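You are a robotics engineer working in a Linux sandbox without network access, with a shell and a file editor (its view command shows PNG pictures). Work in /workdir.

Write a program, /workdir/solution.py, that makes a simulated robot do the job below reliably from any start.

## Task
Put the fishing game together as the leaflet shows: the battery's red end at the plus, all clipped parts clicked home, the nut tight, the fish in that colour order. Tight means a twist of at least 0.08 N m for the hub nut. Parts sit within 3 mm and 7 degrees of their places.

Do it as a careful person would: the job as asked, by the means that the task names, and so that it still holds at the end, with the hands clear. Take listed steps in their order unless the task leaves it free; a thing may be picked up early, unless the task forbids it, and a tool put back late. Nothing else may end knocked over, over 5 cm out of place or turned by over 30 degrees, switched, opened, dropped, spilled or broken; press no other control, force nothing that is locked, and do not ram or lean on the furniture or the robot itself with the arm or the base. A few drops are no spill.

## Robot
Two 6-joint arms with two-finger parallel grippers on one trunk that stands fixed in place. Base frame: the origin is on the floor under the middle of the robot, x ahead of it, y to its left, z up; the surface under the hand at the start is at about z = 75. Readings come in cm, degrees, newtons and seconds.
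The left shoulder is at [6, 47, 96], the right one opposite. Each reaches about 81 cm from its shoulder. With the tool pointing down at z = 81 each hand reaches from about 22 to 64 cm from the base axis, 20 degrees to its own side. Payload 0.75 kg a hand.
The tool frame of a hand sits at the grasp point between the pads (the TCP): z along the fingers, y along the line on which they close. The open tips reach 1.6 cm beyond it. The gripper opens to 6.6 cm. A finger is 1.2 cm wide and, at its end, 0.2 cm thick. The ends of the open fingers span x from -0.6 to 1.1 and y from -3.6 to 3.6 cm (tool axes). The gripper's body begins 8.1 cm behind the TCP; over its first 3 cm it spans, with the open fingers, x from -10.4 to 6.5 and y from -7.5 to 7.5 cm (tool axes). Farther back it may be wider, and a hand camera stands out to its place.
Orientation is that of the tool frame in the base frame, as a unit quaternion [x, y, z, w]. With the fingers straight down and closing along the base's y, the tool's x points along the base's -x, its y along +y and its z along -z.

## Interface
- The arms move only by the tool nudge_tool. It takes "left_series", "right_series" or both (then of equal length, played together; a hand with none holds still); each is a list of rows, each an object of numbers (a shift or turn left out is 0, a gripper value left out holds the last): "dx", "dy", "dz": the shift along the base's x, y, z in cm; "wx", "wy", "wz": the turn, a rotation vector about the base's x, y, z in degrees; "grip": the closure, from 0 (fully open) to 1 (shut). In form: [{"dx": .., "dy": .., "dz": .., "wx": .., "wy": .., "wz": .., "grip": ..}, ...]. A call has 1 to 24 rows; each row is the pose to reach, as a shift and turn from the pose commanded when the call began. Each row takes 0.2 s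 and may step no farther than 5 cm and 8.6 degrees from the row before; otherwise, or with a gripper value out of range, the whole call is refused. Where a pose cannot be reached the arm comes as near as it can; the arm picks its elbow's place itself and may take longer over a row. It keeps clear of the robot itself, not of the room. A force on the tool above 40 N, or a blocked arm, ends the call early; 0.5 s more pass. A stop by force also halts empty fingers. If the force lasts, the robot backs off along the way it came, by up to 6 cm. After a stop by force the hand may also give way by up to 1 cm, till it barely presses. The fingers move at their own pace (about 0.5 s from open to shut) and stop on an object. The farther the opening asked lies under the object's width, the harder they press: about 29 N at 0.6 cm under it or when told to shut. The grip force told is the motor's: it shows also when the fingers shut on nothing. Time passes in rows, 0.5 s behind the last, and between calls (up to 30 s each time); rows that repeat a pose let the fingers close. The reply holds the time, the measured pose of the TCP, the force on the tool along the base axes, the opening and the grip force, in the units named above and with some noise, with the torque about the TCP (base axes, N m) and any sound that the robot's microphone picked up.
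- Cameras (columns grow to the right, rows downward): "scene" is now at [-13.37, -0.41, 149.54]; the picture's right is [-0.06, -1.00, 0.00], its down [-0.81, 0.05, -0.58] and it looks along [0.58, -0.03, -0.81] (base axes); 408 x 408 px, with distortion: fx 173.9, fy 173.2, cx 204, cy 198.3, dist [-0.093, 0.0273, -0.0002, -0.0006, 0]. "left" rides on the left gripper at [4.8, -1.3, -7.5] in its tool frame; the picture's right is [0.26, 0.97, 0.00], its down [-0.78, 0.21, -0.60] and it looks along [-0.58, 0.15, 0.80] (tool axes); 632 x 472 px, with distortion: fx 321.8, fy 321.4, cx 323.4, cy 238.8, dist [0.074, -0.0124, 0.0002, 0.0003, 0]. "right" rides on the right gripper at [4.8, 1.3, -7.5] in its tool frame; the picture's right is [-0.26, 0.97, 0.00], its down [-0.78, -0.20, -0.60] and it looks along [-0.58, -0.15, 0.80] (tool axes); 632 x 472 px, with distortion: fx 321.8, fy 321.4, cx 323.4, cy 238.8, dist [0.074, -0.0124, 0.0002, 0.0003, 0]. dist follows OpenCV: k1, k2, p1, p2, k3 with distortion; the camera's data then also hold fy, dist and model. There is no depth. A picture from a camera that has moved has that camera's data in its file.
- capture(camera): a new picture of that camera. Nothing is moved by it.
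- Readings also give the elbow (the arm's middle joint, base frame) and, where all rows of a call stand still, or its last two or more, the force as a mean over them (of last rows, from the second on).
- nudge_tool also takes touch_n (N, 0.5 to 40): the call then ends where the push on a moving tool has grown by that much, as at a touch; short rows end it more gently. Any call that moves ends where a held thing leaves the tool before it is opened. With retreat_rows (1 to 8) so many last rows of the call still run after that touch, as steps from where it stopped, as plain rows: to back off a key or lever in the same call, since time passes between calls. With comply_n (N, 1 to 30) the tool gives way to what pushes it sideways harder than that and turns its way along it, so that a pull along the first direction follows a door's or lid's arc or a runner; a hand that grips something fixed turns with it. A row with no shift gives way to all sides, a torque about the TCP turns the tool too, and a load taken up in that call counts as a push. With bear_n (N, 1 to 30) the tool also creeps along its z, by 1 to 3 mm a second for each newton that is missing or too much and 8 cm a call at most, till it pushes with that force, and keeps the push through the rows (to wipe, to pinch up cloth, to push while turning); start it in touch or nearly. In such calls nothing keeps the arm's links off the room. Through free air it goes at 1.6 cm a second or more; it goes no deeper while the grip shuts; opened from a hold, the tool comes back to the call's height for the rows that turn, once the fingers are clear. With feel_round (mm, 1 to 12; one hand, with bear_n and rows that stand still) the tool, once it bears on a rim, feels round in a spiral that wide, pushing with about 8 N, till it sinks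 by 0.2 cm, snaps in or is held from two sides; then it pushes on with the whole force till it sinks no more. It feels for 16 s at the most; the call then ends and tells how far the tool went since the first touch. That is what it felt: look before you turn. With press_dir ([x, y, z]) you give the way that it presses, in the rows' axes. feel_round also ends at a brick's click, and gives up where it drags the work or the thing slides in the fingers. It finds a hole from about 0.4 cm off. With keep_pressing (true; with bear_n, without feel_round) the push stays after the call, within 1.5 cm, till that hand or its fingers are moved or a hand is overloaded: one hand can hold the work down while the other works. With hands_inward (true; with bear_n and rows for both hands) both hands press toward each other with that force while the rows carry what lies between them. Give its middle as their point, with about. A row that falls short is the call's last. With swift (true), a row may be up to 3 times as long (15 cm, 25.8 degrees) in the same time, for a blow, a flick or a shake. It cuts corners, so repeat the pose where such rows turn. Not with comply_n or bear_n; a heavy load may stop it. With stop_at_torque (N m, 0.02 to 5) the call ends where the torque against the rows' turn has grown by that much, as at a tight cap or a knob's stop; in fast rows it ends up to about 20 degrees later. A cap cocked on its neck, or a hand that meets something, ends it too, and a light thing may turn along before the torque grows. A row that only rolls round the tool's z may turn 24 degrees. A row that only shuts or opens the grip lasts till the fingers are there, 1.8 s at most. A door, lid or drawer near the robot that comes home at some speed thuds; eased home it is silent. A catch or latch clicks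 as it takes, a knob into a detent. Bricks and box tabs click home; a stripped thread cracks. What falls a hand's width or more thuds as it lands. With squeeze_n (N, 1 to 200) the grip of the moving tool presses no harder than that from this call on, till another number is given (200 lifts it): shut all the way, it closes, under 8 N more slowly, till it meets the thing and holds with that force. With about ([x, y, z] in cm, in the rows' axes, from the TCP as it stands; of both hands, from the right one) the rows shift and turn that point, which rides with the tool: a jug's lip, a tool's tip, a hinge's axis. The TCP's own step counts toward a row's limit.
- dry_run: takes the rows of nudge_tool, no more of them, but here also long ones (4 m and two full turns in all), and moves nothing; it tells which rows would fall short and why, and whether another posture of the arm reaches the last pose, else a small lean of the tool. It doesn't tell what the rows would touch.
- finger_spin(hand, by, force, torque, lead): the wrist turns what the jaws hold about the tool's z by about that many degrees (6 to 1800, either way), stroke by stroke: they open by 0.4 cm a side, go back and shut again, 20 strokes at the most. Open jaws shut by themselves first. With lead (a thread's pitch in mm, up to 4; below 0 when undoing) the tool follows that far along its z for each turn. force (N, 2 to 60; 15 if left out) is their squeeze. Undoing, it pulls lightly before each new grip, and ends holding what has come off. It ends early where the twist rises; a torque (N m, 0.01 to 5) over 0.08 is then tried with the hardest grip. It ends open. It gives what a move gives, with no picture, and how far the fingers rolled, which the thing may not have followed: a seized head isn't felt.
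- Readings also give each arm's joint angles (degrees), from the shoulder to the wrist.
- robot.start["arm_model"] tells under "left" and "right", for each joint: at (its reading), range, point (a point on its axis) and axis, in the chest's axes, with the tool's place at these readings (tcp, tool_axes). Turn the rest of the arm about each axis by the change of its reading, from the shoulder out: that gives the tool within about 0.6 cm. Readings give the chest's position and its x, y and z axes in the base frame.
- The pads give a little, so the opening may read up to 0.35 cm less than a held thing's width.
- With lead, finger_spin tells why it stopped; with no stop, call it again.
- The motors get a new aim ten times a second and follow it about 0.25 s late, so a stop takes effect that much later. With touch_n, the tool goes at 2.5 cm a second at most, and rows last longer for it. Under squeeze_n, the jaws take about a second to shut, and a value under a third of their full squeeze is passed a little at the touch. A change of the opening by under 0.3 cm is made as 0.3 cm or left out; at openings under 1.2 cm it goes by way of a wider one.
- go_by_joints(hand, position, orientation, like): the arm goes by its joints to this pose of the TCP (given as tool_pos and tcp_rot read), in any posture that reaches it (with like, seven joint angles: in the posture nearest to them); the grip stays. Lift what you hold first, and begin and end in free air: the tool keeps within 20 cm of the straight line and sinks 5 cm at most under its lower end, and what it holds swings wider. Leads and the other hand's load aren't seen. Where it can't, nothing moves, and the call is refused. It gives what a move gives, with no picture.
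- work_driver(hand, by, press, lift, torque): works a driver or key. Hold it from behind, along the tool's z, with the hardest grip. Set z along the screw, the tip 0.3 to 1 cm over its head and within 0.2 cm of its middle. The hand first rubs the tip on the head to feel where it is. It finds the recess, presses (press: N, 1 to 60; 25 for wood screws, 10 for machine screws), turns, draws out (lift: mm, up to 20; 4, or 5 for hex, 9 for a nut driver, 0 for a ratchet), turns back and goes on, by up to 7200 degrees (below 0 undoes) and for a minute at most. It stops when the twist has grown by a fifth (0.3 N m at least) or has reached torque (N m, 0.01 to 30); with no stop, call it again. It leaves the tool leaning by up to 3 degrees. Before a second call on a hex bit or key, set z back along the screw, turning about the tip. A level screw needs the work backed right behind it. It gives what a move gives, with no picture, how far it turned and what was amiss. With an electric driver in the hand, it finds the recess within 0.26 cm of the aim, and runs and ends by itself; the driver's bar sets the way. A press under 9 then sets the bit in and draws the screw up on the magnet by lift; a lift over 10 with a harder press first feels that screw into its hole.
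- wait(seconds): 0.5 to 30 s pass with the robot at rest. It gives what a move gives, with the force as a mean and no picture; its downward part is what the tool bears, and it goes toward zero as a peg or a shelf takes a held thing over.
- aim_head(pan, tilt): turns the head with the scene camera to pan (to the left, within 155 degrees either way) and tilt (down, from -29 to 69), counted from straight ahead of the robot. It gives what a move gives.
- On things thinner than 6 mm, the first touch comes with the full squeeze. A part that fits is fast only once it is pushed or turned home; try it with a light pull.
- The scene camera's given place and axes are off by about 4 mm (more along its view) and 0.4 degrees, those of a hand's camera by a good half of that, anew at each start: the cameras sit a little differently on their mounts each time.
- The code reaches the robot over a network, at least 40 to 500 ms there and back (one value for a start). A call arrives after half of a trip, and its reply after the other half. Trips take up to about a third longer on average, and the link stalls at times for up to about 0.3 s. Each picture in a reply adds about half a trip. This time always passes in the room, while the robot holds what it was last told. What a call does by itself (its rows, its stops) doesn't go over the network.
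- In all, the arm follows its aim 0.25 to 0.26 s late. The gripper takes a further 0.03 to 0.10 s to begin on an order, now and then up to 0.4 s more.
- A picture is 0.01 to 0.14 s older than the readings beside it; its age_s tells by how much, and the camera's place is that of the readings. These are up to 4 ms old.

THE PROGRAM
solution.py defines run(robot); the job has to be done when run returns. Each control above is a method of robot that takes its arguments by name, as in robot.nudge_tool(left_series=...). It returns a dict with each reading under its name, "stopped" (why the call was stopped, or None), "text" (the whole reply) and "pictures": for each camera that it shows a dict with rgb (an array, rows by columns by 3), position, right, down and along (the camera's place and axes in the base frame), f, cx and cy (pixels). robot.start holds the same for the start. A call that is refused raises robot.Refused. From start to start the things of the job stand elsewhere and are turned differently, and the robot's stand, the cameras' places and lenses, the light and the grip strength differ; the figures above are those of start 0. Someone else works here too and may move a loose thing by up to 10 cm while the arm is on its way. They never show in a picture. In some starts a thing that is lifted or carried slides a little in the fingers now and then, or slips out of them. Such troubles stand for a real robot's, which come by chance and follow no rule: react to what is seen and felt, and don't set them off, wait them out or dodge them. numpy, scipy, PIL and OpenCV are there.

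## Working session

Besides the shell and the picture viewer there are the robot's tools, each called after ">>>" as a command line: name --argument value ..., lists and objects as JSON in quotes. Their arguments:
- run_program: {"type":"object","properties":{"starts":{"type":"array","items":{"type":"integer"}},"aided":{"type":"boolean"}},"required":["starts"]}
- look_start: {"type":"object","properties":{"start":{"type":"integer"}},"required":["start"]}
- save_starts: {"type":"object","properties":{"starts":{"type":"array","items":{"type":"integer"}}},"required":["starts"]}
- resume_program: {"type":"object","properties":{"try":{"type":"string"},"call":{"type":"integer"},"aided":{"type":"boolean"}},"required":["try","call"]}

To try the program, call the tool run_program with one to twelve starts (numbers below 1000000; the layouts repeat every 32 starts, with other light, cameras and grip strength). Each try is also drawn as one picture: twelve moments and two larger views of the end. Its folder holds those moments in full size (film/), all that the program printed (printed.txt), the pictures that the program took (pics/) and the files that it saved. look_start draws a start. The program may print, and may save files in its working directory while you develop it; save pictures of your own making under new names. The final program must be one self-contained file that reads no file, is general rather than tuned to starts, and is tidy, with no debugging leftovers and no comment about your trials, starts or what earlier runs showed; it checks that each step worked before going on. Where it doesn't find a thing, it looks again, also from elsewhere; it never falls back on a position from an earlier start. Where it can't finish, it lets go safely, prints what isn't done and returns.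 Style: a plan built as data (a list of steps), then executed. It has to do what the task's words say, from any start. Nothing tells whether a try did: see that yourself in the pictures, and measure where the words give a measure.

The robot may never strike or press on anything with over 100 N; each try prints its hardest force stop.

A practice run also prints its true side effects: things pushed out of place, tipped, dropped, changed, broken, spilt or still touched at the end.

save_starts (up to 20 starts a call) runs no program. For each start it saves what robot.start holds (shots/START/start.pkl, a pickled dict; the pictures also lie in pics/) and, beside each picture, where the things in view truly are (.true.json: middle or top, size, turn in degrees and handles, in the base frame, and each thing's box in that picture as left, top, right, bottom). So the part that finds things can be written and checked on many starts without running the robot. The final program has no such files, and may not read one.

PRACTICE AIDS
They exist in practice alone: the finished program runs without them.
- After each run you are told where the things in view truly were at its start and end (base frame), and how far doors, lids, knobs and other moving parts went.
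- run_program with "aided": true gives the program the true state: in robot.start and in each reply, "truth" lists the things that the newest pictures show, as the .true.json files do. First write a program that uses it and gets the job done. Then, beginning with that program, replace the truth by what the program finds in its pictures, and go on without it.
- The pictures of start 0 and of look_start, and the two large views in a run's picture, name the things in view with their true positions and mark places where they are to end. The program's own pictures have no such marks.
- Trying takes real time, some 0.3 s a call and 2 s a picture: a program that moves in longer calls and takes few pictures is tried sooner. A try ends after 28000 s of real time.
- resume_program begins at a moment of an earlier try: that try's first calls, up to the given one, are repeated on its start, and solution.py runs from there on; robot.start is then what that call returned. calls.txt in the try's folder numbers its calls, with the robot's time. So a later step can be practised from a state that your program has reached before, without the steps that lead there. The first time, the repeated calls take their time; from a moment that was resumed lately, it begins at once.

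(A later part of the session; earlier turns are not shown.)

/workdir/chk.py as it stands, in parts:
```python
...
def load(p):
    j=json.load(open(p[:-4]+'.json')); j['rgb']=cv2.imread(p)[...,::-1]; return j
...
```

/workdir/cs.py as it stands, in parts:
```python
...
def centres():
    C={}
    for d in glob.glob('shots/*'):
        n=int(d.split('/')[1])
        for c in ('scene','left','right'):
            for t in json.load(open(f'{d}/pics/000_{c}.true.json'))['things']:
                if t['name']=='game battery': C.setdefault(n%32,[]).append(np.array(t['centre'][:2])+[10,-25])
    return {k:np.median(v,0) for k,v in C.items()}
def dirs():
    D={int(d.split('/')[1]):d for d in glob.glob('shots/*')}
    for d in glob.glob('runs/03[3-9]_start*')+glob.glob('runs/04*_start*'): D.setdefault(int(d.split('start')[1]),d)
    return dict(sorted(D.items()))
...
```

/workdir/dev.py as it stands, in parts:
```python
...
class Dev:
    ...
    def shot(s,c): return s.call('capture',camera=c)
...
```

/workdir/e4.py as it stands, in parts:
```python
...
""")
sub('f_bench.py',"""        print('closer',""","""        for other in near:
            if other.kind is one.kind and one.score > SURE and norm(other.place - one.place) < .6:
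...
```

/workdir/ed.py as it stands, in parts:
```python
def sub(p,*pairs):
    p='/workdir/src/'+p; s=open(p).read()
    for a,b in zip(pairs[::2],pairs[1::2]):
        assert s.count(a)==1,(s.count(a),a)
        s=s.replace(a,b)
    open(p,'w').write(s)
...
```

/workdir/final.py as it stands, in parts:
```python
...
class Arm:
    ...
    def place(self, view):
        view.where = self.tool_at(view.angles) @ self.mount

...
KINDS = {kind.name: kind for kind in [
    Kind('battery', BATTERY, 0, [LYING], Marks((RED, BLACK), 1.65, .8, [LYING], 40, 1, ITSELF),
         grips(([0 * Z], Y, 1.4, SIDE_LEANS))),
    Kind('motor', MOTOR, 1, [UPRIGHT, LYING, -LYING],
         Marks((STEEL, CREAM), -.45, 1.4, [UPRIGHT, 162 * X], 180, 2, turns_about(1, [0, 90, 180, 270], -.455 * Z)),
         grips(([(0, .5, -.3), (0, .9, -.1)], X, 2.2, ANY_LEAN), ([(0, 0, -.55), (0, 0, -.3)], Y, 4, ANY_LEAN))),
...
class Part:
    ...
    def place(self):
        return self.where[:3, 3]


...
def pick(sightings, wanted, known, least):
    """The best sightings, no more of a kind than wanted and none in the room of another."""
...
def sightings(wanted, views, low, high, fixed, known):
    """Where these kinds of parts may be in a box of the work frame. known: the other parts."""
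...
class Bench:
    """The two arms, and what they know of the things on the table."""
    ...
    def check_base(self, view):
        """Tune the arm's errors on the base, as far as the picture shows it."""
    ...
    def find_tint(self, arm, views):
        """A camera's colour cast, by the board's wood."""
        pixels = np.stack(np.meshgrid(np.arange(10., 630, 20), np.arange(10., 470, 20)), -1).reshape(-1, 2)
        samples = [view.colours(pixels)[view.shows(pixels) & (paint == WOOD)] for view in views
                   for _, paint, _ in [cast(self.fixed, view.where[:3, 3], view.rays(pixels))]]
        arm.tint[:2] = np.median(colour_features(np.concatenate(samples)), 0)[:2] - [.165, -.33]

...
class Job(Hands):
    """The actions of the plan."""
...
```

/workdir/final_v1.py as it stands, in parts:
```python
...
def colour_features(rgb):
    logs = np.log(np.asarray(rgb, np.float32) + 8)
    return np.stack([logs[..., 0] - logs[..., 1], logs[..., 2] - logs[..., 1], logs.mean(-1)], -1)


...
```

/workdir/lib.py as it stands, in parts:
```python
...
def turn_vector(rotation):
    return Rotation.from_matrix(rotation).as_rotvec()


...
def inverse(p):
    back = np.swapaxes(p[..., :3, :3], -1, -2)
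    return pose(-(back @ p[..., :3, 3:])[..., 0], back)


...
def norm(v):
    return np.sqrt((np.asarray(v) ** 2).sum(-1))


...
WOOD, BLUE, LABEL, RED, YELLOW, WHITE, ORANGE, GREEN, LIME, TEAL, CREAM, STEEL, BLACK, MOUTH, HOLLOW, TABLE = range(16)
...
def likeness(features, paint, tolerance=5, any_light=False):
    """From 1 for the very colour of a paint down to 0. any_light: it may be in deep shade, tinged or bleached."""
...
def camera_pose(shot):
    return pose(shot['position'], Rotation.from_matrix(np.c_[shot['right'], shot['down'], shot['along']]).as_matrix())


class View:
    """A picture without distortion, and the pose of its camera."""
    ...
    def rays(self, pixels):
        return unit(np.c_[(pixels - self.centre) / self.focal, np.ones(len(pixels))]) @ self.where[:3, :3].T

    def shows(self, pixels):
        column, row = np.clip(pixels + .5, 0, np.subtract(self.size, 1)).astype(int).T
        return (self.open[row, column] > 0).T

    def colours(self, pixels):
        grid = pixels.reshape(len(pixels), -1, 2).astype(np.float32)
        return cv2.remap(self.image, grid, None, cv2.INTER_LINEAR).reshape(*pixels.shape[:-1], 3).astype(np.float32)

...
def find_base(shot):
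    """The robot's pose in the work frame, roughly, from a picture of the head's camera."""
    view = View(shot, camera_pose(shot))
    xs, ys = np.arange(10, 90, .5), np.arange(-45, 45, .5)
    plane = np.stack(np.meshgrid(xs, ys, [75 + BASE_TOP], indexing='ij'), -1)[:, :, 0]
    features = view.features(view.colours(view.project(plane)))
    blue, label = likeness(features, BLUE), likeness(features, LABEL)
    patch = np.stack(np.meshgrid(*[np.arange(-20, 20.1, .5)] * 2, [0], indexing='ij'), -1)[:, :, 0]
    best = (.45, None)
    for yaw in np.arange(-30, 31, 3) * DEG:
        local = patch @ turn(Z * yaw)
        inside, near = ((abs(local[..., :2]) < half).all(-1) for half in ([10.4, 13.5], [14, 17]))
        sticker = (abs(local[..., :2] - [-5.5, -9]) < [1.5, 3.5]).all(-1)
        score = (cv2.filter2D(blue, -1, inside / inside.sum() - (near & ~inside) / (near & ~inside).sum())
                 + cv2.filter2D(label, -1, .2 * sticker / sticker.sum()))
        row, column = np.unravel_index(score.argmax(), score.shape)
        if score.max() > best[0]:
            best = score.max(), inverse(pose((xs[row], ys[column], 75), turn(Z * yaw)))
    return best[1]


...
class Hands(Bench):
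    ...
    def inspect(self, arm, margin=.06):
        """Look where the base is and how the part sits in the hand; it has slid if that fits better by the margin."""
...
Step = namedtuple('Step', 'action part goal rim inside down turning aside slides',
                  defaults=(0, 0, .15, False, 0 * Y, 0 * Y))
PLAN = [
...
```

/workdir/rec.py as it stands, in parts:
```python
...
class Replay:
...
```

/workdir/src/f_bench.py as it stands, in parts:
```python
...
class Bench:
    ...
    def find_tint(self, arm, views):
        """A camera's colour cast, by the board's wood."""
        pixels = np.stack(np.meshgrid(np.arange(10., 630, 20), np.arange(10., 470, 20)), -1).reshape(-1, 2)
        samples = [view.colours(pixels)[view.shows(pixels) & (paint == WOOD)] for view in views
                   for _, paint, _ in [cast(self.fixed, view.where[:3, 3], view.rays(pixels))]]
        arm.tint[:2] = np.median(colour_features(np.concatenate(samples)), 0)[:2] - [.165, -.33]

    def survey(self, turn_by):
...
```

View /workdir/v/a.png

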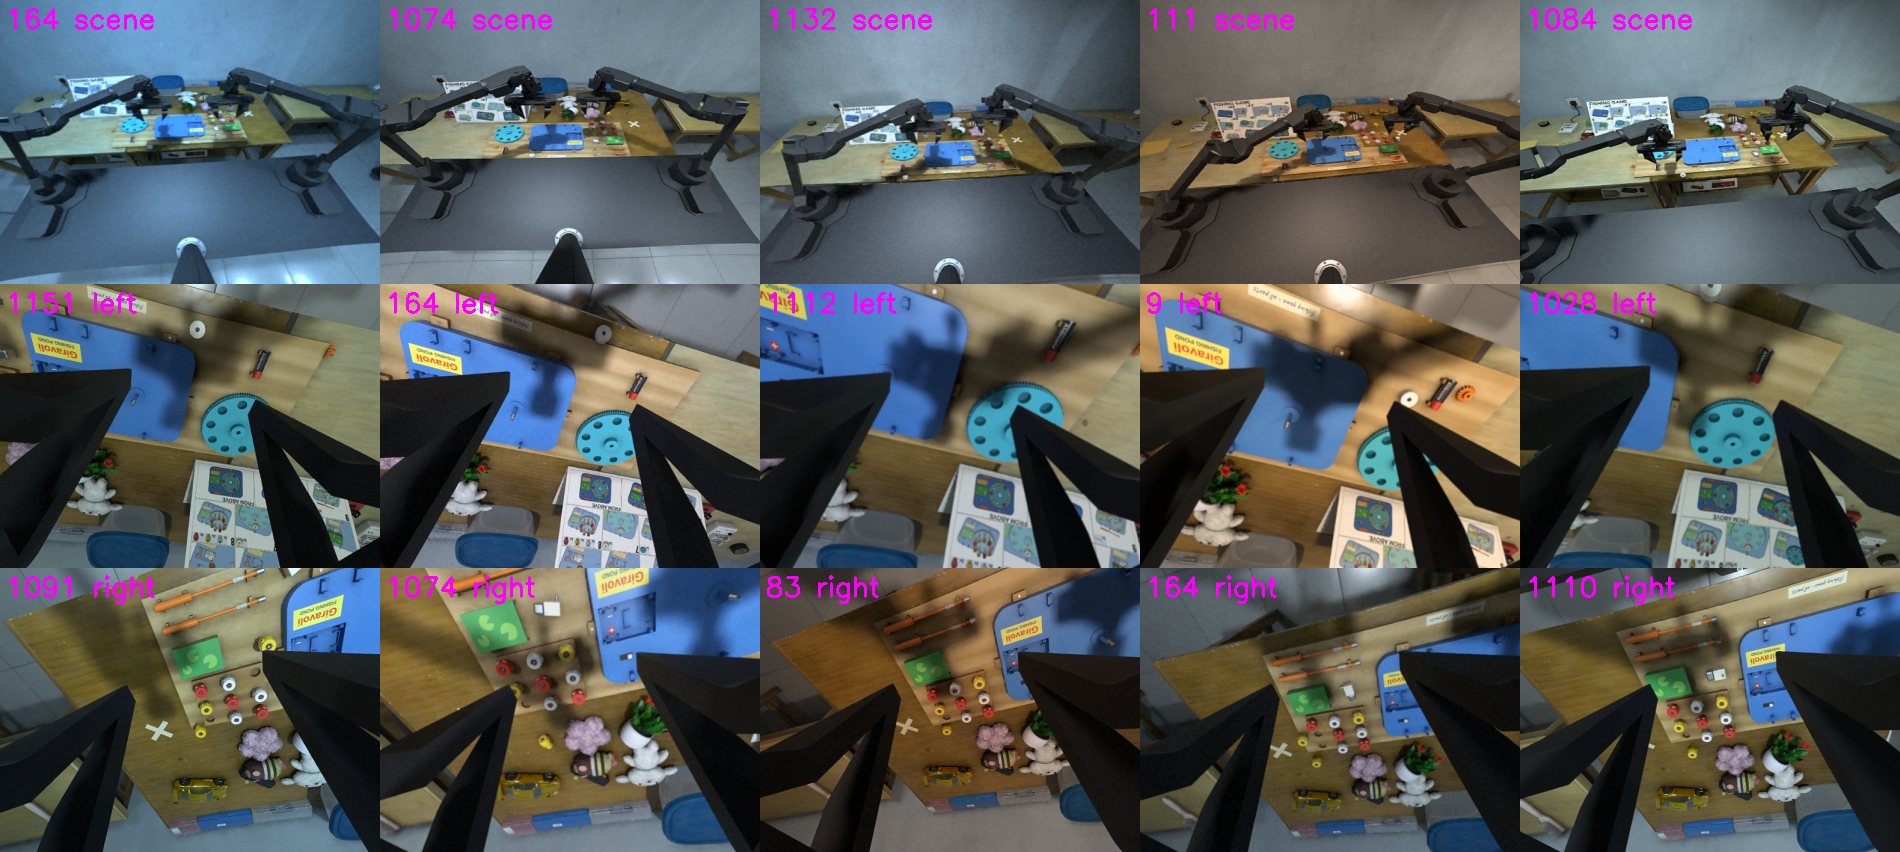

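```bash
cd /workdir && cat replay.py cache.py t24.py | head -150; cat build.py; python3 - <<'EOF'
import pickle,numpy as np,cv2
from cs import dirs
from chk import load
import final_v1 as S
rows=pickle.load(open('v/cs.pkl','rb')); D=dirs(); np.set_printoptions(precision=2,suppress=True,linewidth=150)
G=[];W=[];B=[]
for n,d in D.items():
    f=S.colour_features(cv2.imread(f'{d}/pics/000_scene.png')[...,::-1]).reshape(-1,3)
    f=f[f[:,2]>np.median(f[:,2])]
    G.append(np.median(f,0)); W.append(rows[n][0][1]); B.append(rows[n][0][0])
G,W,B=map(np.array,(G,W,B))
for nm,v in (('grey',G),('wood-grey',W-G),('base-grey',B-G)):
    print(nm); print(np.percentile(v,[0,1,5,50,95,99,100],axis=0).T)
EOF
```

```text
import sys,os,rec
name=sys.argv[1]; R=rec.Replay(name)
import dev_run
os.chdir('/workdir/runs/'+name)
try: dev_run.run(R)
except rec.End: pass
from tools import *
import rec,glob
lib.LOG=open('/dev/null','w')
rows=[]
orig=Arm.follow
def follow(s,path,*a,**k):
    q0=s.angles.copy(); r=orig(s,path,*a,**k); rows.append((s.side,path[-1],s.angles.copy(),s.aim.copy(),s.direction.copy(),path[-1]-path[-3] if len(path)>2 else path[-1]-q0)); return r
Arm.follow=follow
def truth_of(L):
    T={}
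    for n,k,r in L:
        for t in r.get('truth',[]) or []:
            T[(t['name'],tuple(t['centre']))]=t
    return list(T.values())
for d in sorted(glob.glob('runs/013_start*')):
    run=d.split('/')[1]; R=rec.Replay(run); b=Bench(R); b.survey(); T=truth_of(R.L)
    base=[t for t in T if t['name']=='game base']
    print(run,len(T),base[:1])
    for a in b.arms: a.robot=None; a.reply=None
    b.robot=None
    for v in b.views: v.image=cv2.imencode('.png',v.image)[1]; v.open=cv2.imencode('.png',v.open)[1]
    b.ground=None; b.fixed=None
    pickle.dump((b,T,R.start['pictures']['scene']),open(f'v/S{run.split("start")[1]}.pkl','wb'))
pickle.dump(rows,open('v/lagrows.pkl','wb'))
from tools import *
WANT=[KINDS[s.part] for s in PLAN if s.action is not Job.tighten]
verbose='-v' in sys.argv
for s in [int(a) for a in sys.argv[1:] if a[0]!='-'] or SURVEYS:
    b,T,_=survey(s); T=[t for t in T if t['name'] in TRUE]
    lib.DEBUG=None
    t0=time.process_time(); F=pick(sightings(WANT,b.views,*TABLE_TOP,b.fixed,[]),WANT,[],.15); out=[]
    for p in F:
        C=[t for t in T if TRUE[t['name']]==p.kind.name]
        if not C: out.append(f'{p.kind.name}: no truth {p.where[:3,3].round(1)}'); continue
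        t=min(C,key=lambda t:norm(t['p']-p.where[:3,3])); d=norm(t['p']-p.where[:3,3]); tilt=angle_between(p.where[:3,2],Z)/DEG; dt=abs(tilt-t['tilt']) if p.kind.name not in('rod','battery') else abs(tilt-90)
        if d>.22 or dt>5: out.append(f"{p.kind.name} d{d:.2f} tilt {tilt:.0f}/{t['tilt']} {p.where[:3,3].round(1)}")
    miss=list(WANT)
    for p in F: miss.remove(p.kind)
    print(s,f'{time.process_time()-t0:.1f}s','missing',[k.name for k in miss],out,'low',[(p.kind.name,round(float(p.score),2)) for p in F if p.score<.42])
import resource; print(resource.getrusage(0).ru_maxrss/1e3,'MB')
"""build.py : lib.py (with the development lines) and final.py (without them)"""
import glob,re,ast
s=''.join(open(f).read() for f in sorted(glob.glob('/workdir/src/*.py'))).rstrip()+'\n'
open('/workdir/lib.py','w').write(s)
L=[l for l in s.splitlines() if not re.match(r'\s*(print\(.*file=LOG\)|DEBUG\(.*\))$',l)]
f='\n'.join(L)+'\n'
assert 'LOG' not in f and 'DEBUG' not in f
tree=ast.parse(f); open('/workdir/final.py','w').write(f)
for i,l in enumerate(L):
    if len(l)>120: print('long',i+1,l)
loads={n.id for n in ast.walk(tree) if isinstance(n,ast.Name) and isinstance(n.ctx,ast.Load)}|{n.attr for n in ast.walk(tree) if isinstance(n,ast.Attribute) and isinstance(n.ctx,ast.Load)}
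for n in ast.walk(tree):
    names=[n.name] if isinstance(n,(ast.FunctionDef,ast.ClassDef)) else [n.id] if isinstance(n,ast.Name) and isinstance(n.ctx,ast.Store) else [n.attr] if isinstance(n,ast.Attribute) and isinstance(n.ctx,ast.Store) else []
    for x in names:
        if x not in loads and x not in('_','__init__','run'): print('unused',x,n.lineno)
    if isinstance(n,ast.FunctionDef):
        own={m.id for m in ast.walk(n) if isinstance(m,ast.Name) and isinstance(m.ctx,ast.Load)}
        for x in [m.id for m in ast.walk(n) if isinstance(m,ast.Name) and isinstance(m.ctx,ast.Store)]+[a.arg for a in n.args.args]:
            if x not in own and x not in('_','self'): print('unused in',n.name,x)
grey
[[-0.35 -0.14 -0.09 -0.03  0.04  0.06  0.07]
 [-0.08 -0.07 -0.06  0.    0.06  0.09  0.23]
 [ 4.62  4.65  4.72  4.85  5.02  5.06  5.18]]
wood-grey
[[ 0.16  0.17  0.17  0.2   0.22  0.23  0.24]
 [-0.42 -0.39 -0.38 -0.36 -0.34 -0.33 -0.32]
 [-0.3  -0.26 -0.21 -0.04  0.11  0.15  0.16]]
base-grey
[[-0.47 -0.47 -0.46 -0.43 -0.39 -0.38 -0.38]
 [ 0.21  0.33  0.37  0.4   0.42  0.44  0.45]
 [-0.69 -0.63 -0.51  0.04  0.17  0.19  0.22]]
```

```bash
cd /workdir && cp -r src src_bak_039 && python3 - <<'EOF'
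from ed import *
sub('f_bench.py' if False else 'src/f_bench.py' if False else 'f_bench.py',
'''    """The robot's pose in the work frame, roughly, from a picture of the head's camera."""
    view = View(shot, camera_pose(shot))
''','''    """The robot's pose in the work frame, roughly, from a picture of the head's camera. Most of the room is grey,
    which tells that camera's colour cast."""
    room = colour_features(shot['rgb']).reshape(-1, 3)
    grey = np.median(room[room[:, 2] >= np.median(room[:, 2])], 0)
    view = View(shot, camera_pose(shot), (grey - [-.03, 0, 0]) * [1, 1, 0])
''',
"blue, label = likeness(features, BLUE), likeness(features, LABEL)",
"blue, label = (likeness(features, paint, 12, True) for paint in (BLUE, LABEL))")
EOF
cat ed.py; python3 build.py; cat > t60.py <<'EOF'
import pickle,numpy as np,sys
from cs import dirs
from chk import load
import lib,final_v1
C=pickle.load(open('v/centres.pkl','rb')); rng=np.random.default_rng(1)
for mod in (final_v1,lib):
  for cast in (0,1):
    out=[]
    for n,d in dirs().items():
        s=load(f'{d}/pics/000_scene.png')
        if cast:
            r=np.random.default_rng(n); a=r.uniform(0,6.28); g=np.exp(np.array([.28*np.cos(a),0,.28*np.sin(a)])+r.uniform(-.3,.2))
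            s['rgb']=np.clip(s['rgb']*g,0,255).astype(np.uint8)
        st=mod.find_base(s)
        out.append((n,np.nan,np.nan) if st is None else (n,np.linalg.norm(mod.inverse(st)[:2,3]-C[n%32]),abs(mod.turn_vector(st[:3,:3])[2])/mod.DEG))
    o=np.array(out); print(mod.__name__,cast,'none',np.isnan(o[:,1]).sum(),'err',np.nanpercentile(o[:,1],[50,95,100]).round(1),'yaw',np.nanpercentile(o[:,2],[50,95,100]).round(1),o[o[:,1]>2.2].round(1).tolist()[:8])
EOF
time python3 t60.py
```

```text
def sub(p,*pairs):
    p='/workdir/src/'+p; s=open(p).read()
    for a,b in zip(pairs[::2],pairs[1::2]):
        assert s.count(a)==1,(s.count(a),a)
        s=s.replace(a,b)
    open(p,'w').write(s)
def between(p,a,b,new):
    p='/workdir/src/'+p; s=open(p).read(); i=s.index(a); j=s.index(b,i) if b else len(s)
    open(p,'w').write(s[:i]+new+s[j:])
final_v1 0 none 1 err [0.6 1.3 1.9] yaw [0. 3. 3.] []
final_v1 1 none 127 err [ 0.8 46.7 56.6] yaw [0. 3. 3.] [[22.0, 31.6, 3.0], [24.0, 47.0, 0.0], [78.0, 46.2, 3.0], [129.0, 50.4, 3.0], [1006.0, 37.7, 0.0], [1014.0, 56.5, 0.0], [1024.0, 43.0, 0.0], [1035.0, 38.8, 0.0]]
lib 0 none 0 err [0.6 1.3 2.2] yaw [3. 3. 6.] [[50.0, 2.2, 3.0]]
lib 1 none 0 err [0.6 1.3 2.2] yaw [3. 3. 6.] [[50.0, 2.2, 3.0]]
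real	1m36.281s
user	1m35.904s
sys	0m0.172s
```

```bash
cd /workdir && cat > t61.py <<'EOF'
import pickle,numpy as np,sys,inspect
from cs import dirs
from chk import load
import lib
C=pickle.load(open('v/centres.pkl','rb'))
src=inspect.getsource(lib.find_base)
shots={n:load(f'{d}/pics/000_scene.png') for n,d in list(dirs().items())[::2]}; shots[164]=load('runs/039_start164/pics/000_scene.png')
for var in ('5, False','8, False','12, False','5, True','8, True'):
  ns=dict(vars(lib)); exec(src.replace('12, True',var).replace('    return best[1]','    return best'),ns)
  for cast in (0,1):
    out=[]
    for n,s in shots.items():
        s=dict(s)
        if cast:
            r=np.random.default_rng(n); a=r.uniform(0,6.28); g=np.exp(np.array([.28*np.cos(a),0,.28*np.sin(a)])+r.uniform(-.3,.2))
            s['rgb']=np.clip(s['rgb']*g,0,255).astype(np.uint8)
        sc,st=ns['find_base'](s)
        out.append((n,np.nan,np.nan,sc) if st is None else (n,np.linalg.norm(lib.inverse(st)[:2,3]-C[n%32]),(lib.turn_vector(st[:3,:3])[2])/lib.DEG,sc))
    o=np.array(out); print(var,cast,'none',np.isnan(o[:,1]).sum(),'err',np.nanpercentile(o[:,1],[50,95,100]).round(1),'yaw',np.unique(o[:,2].round(),return_counts=True),'score',np.percentile(o[:,3],[0,5,50]).round(2),o[o[:,0]==164].round(2))
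EOF
time python3 t61.py
```

```text
5, False 0 none 0 err [0.6 1.4 1.9] yaw (array([-3.,  0.]), array([  7, 111])) score [0.59 0.91 0.98] [[164.     0.3   -3.     0.59]]
5, False 1 none 2 err [0.7 1.4 1.9] yaw (array([-3.,  0., nan]), array([ 13, 103,   2])) score [0.45 0.57 0.98] [[164.     0.3   -3.     0.58]]
8, False 0 none 0 err [0.6 1.4 1.9] yaw (array([-3.,  0.]), array([  5, 113])) score [0.72 0.92 1.  ] [[164.     0.2    0.     0.72]]
8, False 1 none 1 err [0.6 1.4 1.9] yaw (array([-3.,  0., nan]), array([ 14, 103,   1])) score [0.45 0.7  0.98] [[164.     0.2    0.     0.71]]
12, False 0 none 0 err [0.6 1.3 1.9] yaw (array([-3.,  0.,  3.]), array([ 12, 105,   1])) score [0.81 0.91 1.  ] [[164.     0.2    0.     0.81]]
12, False 1 none 0 err [0.6 1.3 1.9] yaw (array([-6., -3.,  0.,  3.]), array([  1,  16, 100,   1])) score [0.51 0.8  0.98] [[164.     0.2    0.     0.81]]
5, True 0 none 0 err [0.6 1.3 1.9] yaw (array([-6., -3.,  0.]), array([ 1, 58, 59])) score [0.68 0.97 1.03] [[164.     0.3   -3.     0.68]]
5, True 1 none 1 err [0.6 1.3 1.9] yaw (array([-3.,  0.,  3., nan]), array([46, 66,  5,  1])) score [0.45 0.66 1.02] [[164.     0.3   -3.     0.67]]
8, True 0 none 0 err [0.6 1.3 1.9] yaw (array([-6., -3.,  0.,  3.]), array([ 1, 78, 36,  3])) score [0.78 0.97 1.03] [[164.     0.3   -3.     0.78]]
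8, True 1 none 0 err [0.6 1.3 1.9] yaw (array([-6., -3.,  0.,  3.]), array([ 1, 54, 56,  7])) score [0.53 0.77 1.02] [[164.     0.3   -3.     0.78]]
real	2m2.846s
user	2m1.348s
sys	0m0.133s
```

```bash
cd /workdir && python3 - <<'EOF'
from ed import *
sub('f_bench.py',"likeness(features, paint, 12, True) for paint in (BLUE, LABEL)","likeness(features, paint, 12) for paint in (BLUE, LABEL)",
'''        samples = [view.colours(pixels)[view.shows(pixels) & (paint == WOOD)] for view in views
                   for _, paint, _ in [cast(self.fixed, view.where[:3, 3], view.rays(pixels))]]
        arm.tint[:2] = np.median(colour_features(np.concatenate(samples)), 0)[:2] - [.165, -.33]
''','''        wood = np.concatenate([view.colours(pixels)[view.shows(pixels) & (paint == WOOD)] for view in views
                               for _, paint, _ in [cast(self.fixed, view.where[:3, 3], view.rays(pixels))]])
        if len(wood) > 30:
            arm.tint[:2] = np.median(colour_features(wood), 0)[:2] - [.165, -.33]
''')
EOF
grep -n "find_tint" -B12 -A6 src/f_bench.py | sed -n 20,70p; cat rec.py wrapper.py dev_run.py; ls runs/037_start129
```

```text
--
126-        views = []
127-        for arm in self.arms:
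128-            mirror = np.array([1, 0, -1, 1, -1, 1] if arm.name == 'left' else [1] * 6)
129-            looks = np.r_[BASE_LOOKS * mirror, SIDE_LOOKS[arm.name]] + [0, 0, turn_by, 0, 0, 0]
130-            tuning, own = not arm.tuned, []
131-            for view in self.look(arm, looks):
132-                own.append(view)
133-                if tuning:
134-                    self.check_base(view)
135-            if tuning and arm.tuned:
136-                for view in own:
137-                    arm.place(view)
138:                self.find_tint(arm, own)
139-            views += own * arm.tuned
140-        return views
141-
142-    def look_closer(self, one):
143-        """What close pictures show at and about a part that was sighted."""
144-        mark, reach = carry(one.where, one.kind.mark[None])[0], np.array([one.kind.marks.radius + 3] * 2 + [4])
"""development only: record and replay the robot's replies"""
import pickle,cv2,numpy as np,time,copy
def pack(r):
    r=dict(r)
    if r.get('pictures'): r['pictures']={c:{**p,'rgb':cv2.imencode('.png',np.ascontiguousarray(p['rgb']),[cv2.IMWRITE_PNG_COMPRESSION,1])[1]} for c,p in r['pictures'].items()}
    return r
def unpack(r):
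    r=dict(r)
    if r.get('pictures'): r['pictures']={c:{**p,'rgb':cv2.imdecode(p['rgb'],1)} for c,p in r['pictures'].items()}
    return r
class Recorder:
    def __init__(s,robot,name='rec.pkl'):
        s._r=robot; s.start=robot.start; s.Refused=robot.Refused; s._f=open(name,'wb'); s.n=0; s.last=robot.start; s.truth={}; s.time=0; s._put('start',{},robot.start)
    def _put(s,n,k,r):
        pickle.dump((n,k,pack(r)),s._f); s._f.flush(); s.time=r.get('time',s.time)
    def __getattr__(s,n):
        def f(**k):
            r=getattr(s._r,n)(**k); s.n+=1; s._put(n,k,r); s.last=r; return r
        return f
def load(run,name='rec.pkl'):
    f=open(f'/workdir/runs/{run}/{name}','rb'); out=[]
    try:
        while True: out.append(pickle.load(f))
    except (EOFError,pickle.UnpicklingError): return out
class End(BaseException): pass
class Replay:
    class Refused(Exception): pass
    def __init__(s,run): s.L=load(run); s.start=unpack(s.L[0][2]); s.n=0; s.time=0
    def __getattr__(s,n):
        def f(**k):
            s.n+=1
            while s.n<len(s.L) and s.L[s.n][0]!=n and n=='capture': s.n+=1
            if s.n>=len(s.L): raise End
            if s.L[s.n][0]!=n: s.n-=1; return s.last
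            r=unpack(s.L[s.n][2]); s.time=r.get('time',s.time)
            if n!='capture': s.last=r
            return r
        return f
import sys; sys.path.insert(0,'/workdir')
from dev_run import run
"""development wrapper: logs, overlays and the truth (never fed to the program)"""
import os,sys,pickle,time,re,traceback
os.environ['OPENBLAS_NUM_THREADS']='1'
import rec,tools,lib
from lib import *
from tools import overlay,grid,OFFS,TRUE
NAME={v:k for k,v in TRUE.items()}
ORIG=dict(picture=lib.Arm.picture,sightings=lib.sightings,fetch=lib.Hands.fetch,refit=lib.Hands.refit)
def run(robot,body=None):
    s=int(re.search(r'start(\d+)',os.getcwd())[1]); lib.LOG=open('log.txt' if not isinstance(robot,rec.Replay) else 'relog.txt','w',buffering=1); robot=rec.Recorder(robot,'rec.pkl' if not isinstance(robot,rec.Replay) else '/dev/null'); ims=[]; labs=[]; S={'o':None}
    def truth(): return robot.last.get('truth') or []
    def org():
        for t in truth():
            if t['name']=='game base': S['o']=np.r_[t['centre'][:2],75]
        return S['o'] if S['o'] is not None else tools.origin(s) if s%32 in OFFS else np.zeros(3)
    def near(name,p):
        T=[(np.round(np.array(t['centre'])-org(),1),t.get('tilt')) for t in truth() if t['name']==NAME[name]]
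        if not T: return ''
        c,t=min(T,key=lambda t:norm(t[0]-p)); return f'true {c.tolist()} t{t}'
    def debug(tag,*a):
        if tag in('refit','in hand'):
            v,bodies,part=a; ims.append(overlay(v,bodies,bodies[0][1][:3,3],max(3,bodies[0][0].radius*1.2),200)); labs.append(f'{len(ims)-1} {tag}')
            return f'#{len(ims)-1} '+near(part.kind.name,bodies[0][1][:3,3])
        if tag=='closer':
            one,V=a
            for v in V: ims.append(overlay(v,[],one.place,max(3,one.kind.span),200)); labs.append(f'{len(ims)-1} closer')
        if tag=='stock':
            for p in a[0].parts:
                if not p.placed and (p.score<.45 or p.kind.name in FICKLE or abs(p.where[2,2])<.99 and p.kind.name not in('rod','battery')): print('  stock',p.kind.name,p.place.round(2),round(angle_between(p.where[:3,2],Z)/DEG),round(p.score,2),file=lib.LOG)
            print('  missing',[k.name for k in a[0].missing()],file=lib.LOG)
        if tag=='stopped': traceback.print_exc(file=lib.LOG)
        if tag=='end' and a[0]:
            print('END',robot.time,file=lib.LOG)
    F=open('snap.pkl','wb'); J={}
    def vs(V): return [(v.n,v.where,np.array(v.tint),cv2.imencode('.png',v.open)[1]) for v in V]
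    def ps(P): return [(p.kind.name,p.where,p.placed,p.clicked,p.score) for p in P]
    def snap(tag,**k): pickle.dump(dict(tag=tag,n=robot.n,time=robot.time,o=org(),**k),F); F.flush()
    O=ORIG
    def picture(self):
        v=O['picture'](self); v.n=getattr(robot._r,'n',robot.n) if isinstance(robot._r,rec.Replay) else robot.n; return v
    def sight(wanted,views,low,high,fixed,known,*a):
        snap('sight',wanted=[k.name for k in wanted],views=vs(views),low=low,high=high,known=ps(known)); return O['sightings'](wanted,views,low,high,fixed,known,*a)
    def fetch(self,part,goal,*a):
        snap('fetch',part=self.parts.index(part),goal=goal,parts=ps(self.parts),arms=[(a.errors,a.stand,a.angles) for a in self.arms]); return O['fetch'](self,part,goal,*a)
    def refit(self,part,views,*a):
        snap('refit',part=self.parts.index(part),parts=ps(self.parts),views=vs(views),args=a); return O['refit'](self,part,views,*a)
    lib.Arm.picture,lib.sightings,lib.Hands.fetch,lib.Hands.refit=picture,sight,fetch,refit
    lib.DEBUG=debug; np.set_printoptions(precision=3,suppress=True,linewidth=200)
    try: (body or lib.run)(robot)
    except BaseException: traceback.print_exc(file=lib.LOG); raise
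    finally:
        for k in range(0,len(ims),48): grid(ims[k:k+48],f'shots{k//48}.png',8,labels=labs[k:k+48])
calls.txt
film
film.png
log.txt
pics
printed.txt
rec.pkl
shots0.png
shots1.png
snap.pkl
solution.py
```

```bash
cd /workdir && python3 - <<'EOF'
from ed import *
sub('f_bench.py','''                if tuning:
                    self.check_base(view)
            if tuning and arm.tuned:
                for view in own:
                    arm.place(view)
                self.find_tint(arm, own)
            views += own * arm.tuned
''','''                if tuning:
                    self.find_tint(arm, own)
                    self.check_base(view)
            for view in own:
                arm.place(view)
            views += own * arm.tuned
''')
EOF
python3 build.py; diff final.py final_v1.py; cat > t62.py <<'EOF'
"""tuning and spotting on recorded surveys, with made-up colour casts on all cameras"""
import sys,glob,numpy as np,time,rec,importlib
import final,final_v1
np.set_printoptions(precision=2,suppress=True,linewidth=200)
def survey(mod,run,cast):
    R=rec.Replay(run); un=rec.unpack
    def unpack(r):
        r=un(r)
        for c,p in (r.get('pictures') or {}).items():
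            if c!='scene': p['rgb']=np.clip(p['rgb']*np.exp([cast[0],0,cast[1]]),0,255).astype(np.uint8)
        return r
    rec.unpack=unpack
    try:
        W=[mod.KINDS[s.part] for s in mod.PLAN if s.action is not mod.Job.tighten]
        b=mod.Bench(R,W); t0=time.process_time(); V=b.survey(0); dt=time.process_time()-t0
    finally: rec.unpack=un
    F=mod.pick(mod.sightings(W,V,*mod.TABLE_TOP,b.fixed,[]),W,[],.15) if V else []
    return b,V,F,dt
for run in sys.argv[1:]:
    b0,V0,F0,dt=survey(final_v1,run,(0,0)); print(run,len(F0),'sure',sum(f.score>.45 for f in F0),f'{dt:.1f}s',[a.tint[:2] for a in b0.arms],flush=True)
    for cast in ((0,0),(-.3,.22),(.25,-.2)):
        for mod in (final_v1,final)[cast==(0,0):]:
            b,V,F,dt=survey(mod,run,cast)
            d=max([np.linalg.norm((v.where@np.linalg.inv(w.where))[:3,3]) for v,w in zip(V,V0)]) if len(V)==len(V0) else -1
            good=sum(any(f.kind.name==g.kind.name and np.linalg.norm(f.place-g.place)<.3 for g in F0) for f in F)
            print('  ',cast,mod.__name__,[len(a.sightings) for a in b.arms],f'dev {d:.3f} found {good}/{len(F)} sure',sum(f.score>.45 for f in F),f'{dt:.1f}s',[a.tint[:2] for a in b.arms],flush=True)
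EOF
export OPENBLAS_NUM_THREADS=1; (timeout 560 python3 t62.py 037_start129 037_start135 > v/o1.txt 2>&1 &); timeout 560 python3 t62.py 037_start141 037_start149 > v/o2.txt 2>&1; sleep 5; cat v/o1.txt v/o2.txt
```

```text
1283,1287c1283,1284
<     """The robot's pose in the work frame, roughly, from a picture of the head's camera. Most of the room is grey,
<     which tells that camera's colour cast."""
<     room = colour_features(shot['rgb']).reshape(-1, 3)
<     grey = np.median(room[room[:, 2] >= np.median(room[:, 2])], 0)
<     view = View(shot, camera_pose(shot), (grey - [-.03, 0, 0]) * [1, 1, 0])
---
>     """The robot's pose in the work frame, roughly, from a picture of the head's camera."""
>     view = View(shot, camera_pose(shot))
1291c1288
<     blue, label = (likeness(features, paint, 12) for paint in (BLUE, LABEL))
---
>     blue, label = likeness(features, BLUE), likeness(features, LABEL)
1380,1383c1377,1379
<         wood = np.concatenate([view.colours(pixels)[view.shows(pixels) & (paint == WOOD)] for view in views
<                                for _, paint, _ in [cast(self.fixed, view.where[:3, 3], view.rays(pixels))]])
<         if len(wood) > 30:
<             arm.tint[:2] = np.median(colour_features(wood), 0)[:2] - [.165, -.33]
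---
>         samples = [view.colours(pixels)[view.shows(pixels) & (paint == WOOD)] for view in views
>                    for _, paint, _ in [cast(self.fixed, view.where[:3, 3], view.rays(pixels))]]
>         arm.tint[:2] = np.median(colour_features(np.concatenate(samples)), 0)[:2] - [.165, -.33]
1395d1390
<                     self.find_tint(arm, own)
1397,1398c1392,1395
<             for view in own:
<                 arm.place(view)
---
>             if tuning and arm.tuned:
>                 for view in own:
>                     arm.place(view)
>                 self.find_tint(arm, own)
037_start129 17 sure 17 2.0s [array([ 0.  , -0.01], dtype=float32), array([ 0.03, -0.03], dtype=float32)]
   (0, 0) final [13, 14] dev 0.007 found 17/17 sure 17 2.3s [array([ 0.  , -0.01], dtype=float32), array([ 0.03, -0.03], dtype=float32)]
   (-0.3, 0.22) final_v1 [11, 14] dev 0.045 found 17/17 sure 15 2.0s [array([-0.28,  0.18], dtype=float32), array([-0.26,  0.17], dtype=float32)]
   (-0.3, 0.22) final [13, 14] dev 0.017 found 17/17 sure 15 2.2s [array([-0.28,  0.18], dtype=float32), array([-0.26,  0.17], dtype=float32)]
   (0.25, -0.2) final_v1 [13, 12] dev 0.085 found 17/17 sure 17 1.9s [array([ 0.24, -0.19], dtype=float32), array([ 0.26, -0.22], dtype=float32)]
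   (0.25, -0.2) final [13, 14] dev 0.030 found 17/17 sure 17 2.2s [array([ 0.24, -0.19], dtype=float32), array([ 0.26, -0.22], dtype=float32)]
037_start135 17 sure 13 1.8s [array([ 0.02, -0.06], dtype=float32), array([ 0.03, -0.06], dtype=float32)]
   (0, 0) final [12, 14] dev 0.016 found 17/17 sure 14 2.2s [array([ 0.02, -0.06], dtype=float32), array([ 0.03, -0.06], dtype=float32)]
   (-0.3, 0.22) final_v1 [12, 14] dev 0.023 found 17/17 sure 11 1.8s [array([-0.27,  0.14], dtype=float32), array([-0.26,  0.14], dtype=float32)]
   (-0.3, 0.22) final [12, 14] dev 0.022 found 17/17 sure 11 2.3s [array([-0.27,  0.14], dtype=float32), array([-0.26,  0.14], dtype=float32)]
   (0.25, -0.2) final_v1 [11, 12] dev 0.061 found 16/16 sure 6 1.9s [array([ 0.25, -0.24], dtype=float32), array([ 0.25, -0.25], dtype=float32)]
   (0.25, -0.2) final [12, 14] dev 0.056 found 17/17 sure 6 2.2s [array([ 0.25, -0.24], dtype=float32), array([ 0.25, -0.25], dtype=float32)]
037_start141 16 sure 10 2.0s [array([-0.04,  0.01], dtype=float32), array([-0.06,  0.03], dtype=float32)]
   (0, 0) final [13, 14] dev 0.006 found 16/16 sure 10 2.2s [array([-0.04,  0.01], dtype=float32), array([-0.06,  0.03], dtype=float32)]
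   (-0.3, 0.22) final_v1 [11, 4] dev -1.000 found 13/14 sure 5 1.8s [array([-0.32,  0.21], dtype=float32), array([0., 0.], dtype=float32)]
   (-0.3, 0.22) final [13, 14] dev 0.039 found 16/16 sure 7 2.3s [array([-0.32,  0.21], dtype=float32), array([-0.35,  0.23], dtype=float32)]
   (0.25, -0.2) final_v1 [13, 13] dev 0.017 found 16/16 sure 9 1.7s [array([ 0.19, -0.17], dtype=float32), array([ 0.18, -0.15], dtype=float32)]
   (0.25, -0.2) final [13, 14] dev 0.017 found 15/16 sure 8 2.3s [array([ 0.19, -0.17], dtype=float32), array([ 0.18, -0.15], dtype=float32)]
037_start149 17 sure 16 1.9s [array([-0.04,  0.05], dtype=float32), array([-0.03,  0.03], dtype=float32)]
   (0, 0) final [12, 13] dev 0.014 found 17/17 sure 16 2.3s [array([-0.04,  0.05], dtype=float32), array([-0.03,  0.03], dtype=float32)]
   (-0.3, 0.22) final_v1 [2, 8] dev -1.000 found 13/14 sure 6 1.9s [array([0., 0.], dtype=float32), array([-0.32,  0.23], dtype=float32)]
   (-0.3, 0.22) final [12, 13] dev 0.027 found 17/17 sure 15 2.1s [array([-0.32,  0.24], dtype=float32), array([-0.32,  0.23], dtype=float32)]
   (0.25, -0.2) final_v1 [12, 13] dev 0.080 found 17/17 sure 11 1.9s [array([ 0.19, -0.14], dtype=float32), array([ 0.2 , -0.15], dtype=float32)]
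   (0.25, -0.2) final [12, 13] dev 0.038 found 17/17 sure 11 2.2s [array([ 0.19, -0.14], dtype=float32), array([ 0.2 , -0.15], dtype=float32)]
```

```bash
cd /workdir && python3 - <<'EOF'
import pickle,numpy as np,cv2,json
from cs import dirs
rows=pickle.load(open('v/cs.pkl','rb')); D=dirs(); np.set_printoptions(precision=2,suppress=True,linewidth=150)
st={}
for n,d in D.items():
    r=[]
    for k,c in ((3,'left'),(5,'right')):
        im=cv2.imread(f'{d}/pics/000_{c}.png'); g=cv2.cvtColor(im,6).astype(np.float32)
        hp=g-cv2.GaussianBlur(g,(0,0),1.2); sm=cv2.GaussianBlur(g,(0,0),2); gr=np.hypot(cv2.Sobel(sm,5,1,0),cv2.Sobel(sm,5,0,1))
        flat=(gr<6)&(sm>40); noise=np.median(abs(hp[flat]))/np.median(sm[flat])*100
        g1=cv2.GaussianBlur(g,(0,0),.6); gr1=np.hypot(cv2.Sobel(g1,5,1,0),cv2.Sobel(g1,5,0,1)); edge=gr>np.percentile(gr,98)
        sharp=np.percentile(gr1[edge]/gr[edge],80)
        r.append((noise,sharp,rows[n][0][k,2],(im.max(-1)>=254).mean()*100,np.percentile(g,90)))
    st[n]=np.array(r)
N=np.array(list(st)); A=np.array(list(st.values()))
for j,nm in enumerate(('noise','sharp','wood light','clipped','p90')):
    for k in (0,1):
        v=A[:,k,j]; o=np.argsort(np.nan_to_num(v,nan=np.nanmedian(v)))
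        print(nm,'LR'[k],np.nanmedian(v).round(2),'low',[(int(N[i]),round(float(v[i]),2)) for i in o[:5]],'high',[(int(N[i]),round(float(v[i]),2)) for i in o[::-1][:5]])
s=pickle.load(open('shots/1000/start.pkl','rb')); print(s.keys()); print(s['text'][:600] if 'text' in s else '')
J=[]
for n in range(1000,1160):
    s=pickle.load(open(f'shots/{n}/start.pkl','rb')); J.append([s['pictures'][c]['f'] for c in ('scene','left','right')]+[s['left_width']]+list(s['chest position']))
print(np.min(J,0),np.max(J,0))
EOF
```

```text
noise L 0.65 low [(1082, 0.24), (1115, 0.28), (1039, 0.31), (1007, 0.32), (1071, 0.32)] high [(1119, 1.34), (1066, 1.22), (1148, 1.21), (1089, 1.2), (1116, 1.19)]
noise R 0.74 low [(1049, 0.39), (1067, 0.41), (1083, 0.41), (1000, 0.42), (161, 0.43)] high [(115, 1.73), (1090, 1.67), (164, 1.66), (1141, 1.61), (1077, 1.52)]
sharp L 2.06 low [(1031, 1.67), (103, 1.72), (1124, 1.74), (1098, 1.74), (1072, 1.74)] high [(1026, 2.41), (1029, 2.4), (1076, 2.38), (1040, 2.37), (1020, 2.36)]
sharp R 2.06 low [(1064, 1.69), (1081, 1.73), (1055, 1.74), (1136, 1.74), (72, 1.74)] high [(2, 2.38), (1141, 2.38), (1095, 2.36), (149, 2.35), (1091, 2.35)]
wood light L 4.94 low [(1093, 4.43), (16, 4.49), (129, 4.53), (1004, 4.53), (11, 4.6)] high [(1082, 5.37), (1101, 5.25), (3, 5.23), (85, 5.2), (1146, 5.19)]
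wood light R 4.73 low [(115, 4.44), (1112, 4.45), (1014, 4.47), (160, 4.48), (1030, 4.49)] high [(1146, 5.16), (1082, 5.15), (23, 5.1), (1094, 5.09), (146, 5.05)]
clipped L 0.08 low [(5, 0.0), (6, 0.0), (4, 0.0), (29, 0.0), (26, 0.0)] high [(1115, 16.49), (17, 16.39), (1082, 15.32), (1133, 8.41), (1007, 8.3)]
clipped R 0.1 low [(5, 0.0), (8, 0.0), (10, 0.0), (16, 0.0), (19, 0.0)] high [(1146, 10.94), (1072, 7.34), (1094, 6.45), (1101, 6.35), (1147, 5.87)]
p90 L 162.0 low [(16, 118.0), (18, 125.0), (168, 130.0), (1016, 132.0), (1091, 132.0)] high [(17, 234.0), (1082, 230.0), (1115, 220.0), (1101, 216.0), (1067, 214.0)]
p90 R 142.0 low [(1090, 53.0), (136, 96.0), (132, 105.0), (115, 105.0), (1138, 107.0)] high [(1146, 214.0), (1101, 190.0), (1082, 189.0), (1094, 187.0), (1072, 187.0)]
dict_keys(['stopped', 'text', 'time', 'left_tool_pos', 'left_tcp_rot', 'left_force', 'left_torque', 'left_width', 'left_grasp_force', 'left_joint angles', 'left_elbow', 'right_tool_pos', 'right_tcp_rot', 'right_force', 'right_torque', 'right_width', 'right_grasp_force', 'right_joint angles', 'right_elbow', 'chest position', 'chest axes', 'head pan, tilt', 'pictures', 'arm_model'])
time: 0.0
left_tool_pos: [32.65, 13.72, 101.12]
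left_tcp_rot: [0.002, 1.0, 0.008, -0.007]
left_force: [-0.4, 0.5, 0.1]
left_torque: [0.01, 0.04, -0.01]
left_width: 6.59
left_grasp_force: 0.1
left_joint angles: [51.3, 14.2, 0.0, 80.6, 0.0, 86.4, 51.1]
left_elbow: [14.21, 36.7, 123.6]
right_tool_pos: [32.71, -71.54, 104.57]
right_tcp_rot: [0.001, 1.0, 0.009, -0.01]
right_force: [0.0, -0.4, 1.0]
right_torque: [0.03, 0.0, -0.02]
right_width: 6.59
right_grasp_force: 0.0
right_joint angles: [-42.5, 1.7, 0.0, 90.7, -0.1, 89.1, -42.5]
right_elbow: [10.99, -51.6, 125.8]
chest position: [0.01, 0.0, 95.9
[171.9  321.8  321.8    6.59  -0.03  -0.02  95.97] [239.5  321.8  321.8    6.61   0.02   0.03  96.03]
```

```bash
cd /workdir && cp final.py final_v2.py && cp wrapper.py solution.py && cat sm.py | head -30
```

```text
"""sm.py RUNPREFIX : short summary of the logs"""
import sys,glob,re
for d in sorted(glob.glob(f'/workdir/runs/{sys.argv[1]}_start*'),key=lambda d:int(d.split('start')[-1])):
    try: L=open(d+'/log.txt').read().splitlines()
    except OSError: continue
    step='';out=[];taps=0;legs=0;t0=None
    for i,l in enumerate(L):
        if l.startswith('====='):
            if taps>2: out.append(f'{step}: {taps} taps')
            step=re.match(r'===== (\D+) ',l)[1]; taps=0
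            if t0 is None: t0=max(map(float,l.split()[-2:]))
        if 'TAP' in l: taps+=1
        if l.startswith('leg'): legs+=1
        if 'THUMB' in l and 'THUMB' not in L[i-1]: out.append(f'{step}: thumb')
        if 'MISSED' in l: out.append(f'[{i+1}] nut grip missed')
        if 'TROUBLE' in l: out.append(f'[{i+1}] '+l[8:])
        if 'STOP' in l and 'torque' not in l and 'twist' not in l: out.append(f'[{i+1}] '+l.strip()[:90])
        if 'Traceback' in l: out.append('CRASH '+L[-1])
    tt=[l for l in L if l.startswith('  turntable')]; tw=[re.search(r'turned (\d+).*twist (\S+)',l).groups() for l in L if 'turned' in l and 'twist' in l]
    P=open(d+'/printed.txt').read().strip().splitlines() if glob.glob(d+'/printed.txt') else ['']
    print(d.split('/')[-1],'survey',t0,L[-1][:12],'legs',legs,'yaw',tt[-1].split()[-1] if tt else '','nut',tw[-2:],'|',(P or [''])[-1][:70]); 
    for o in out[:14]: print('    ',o)
```

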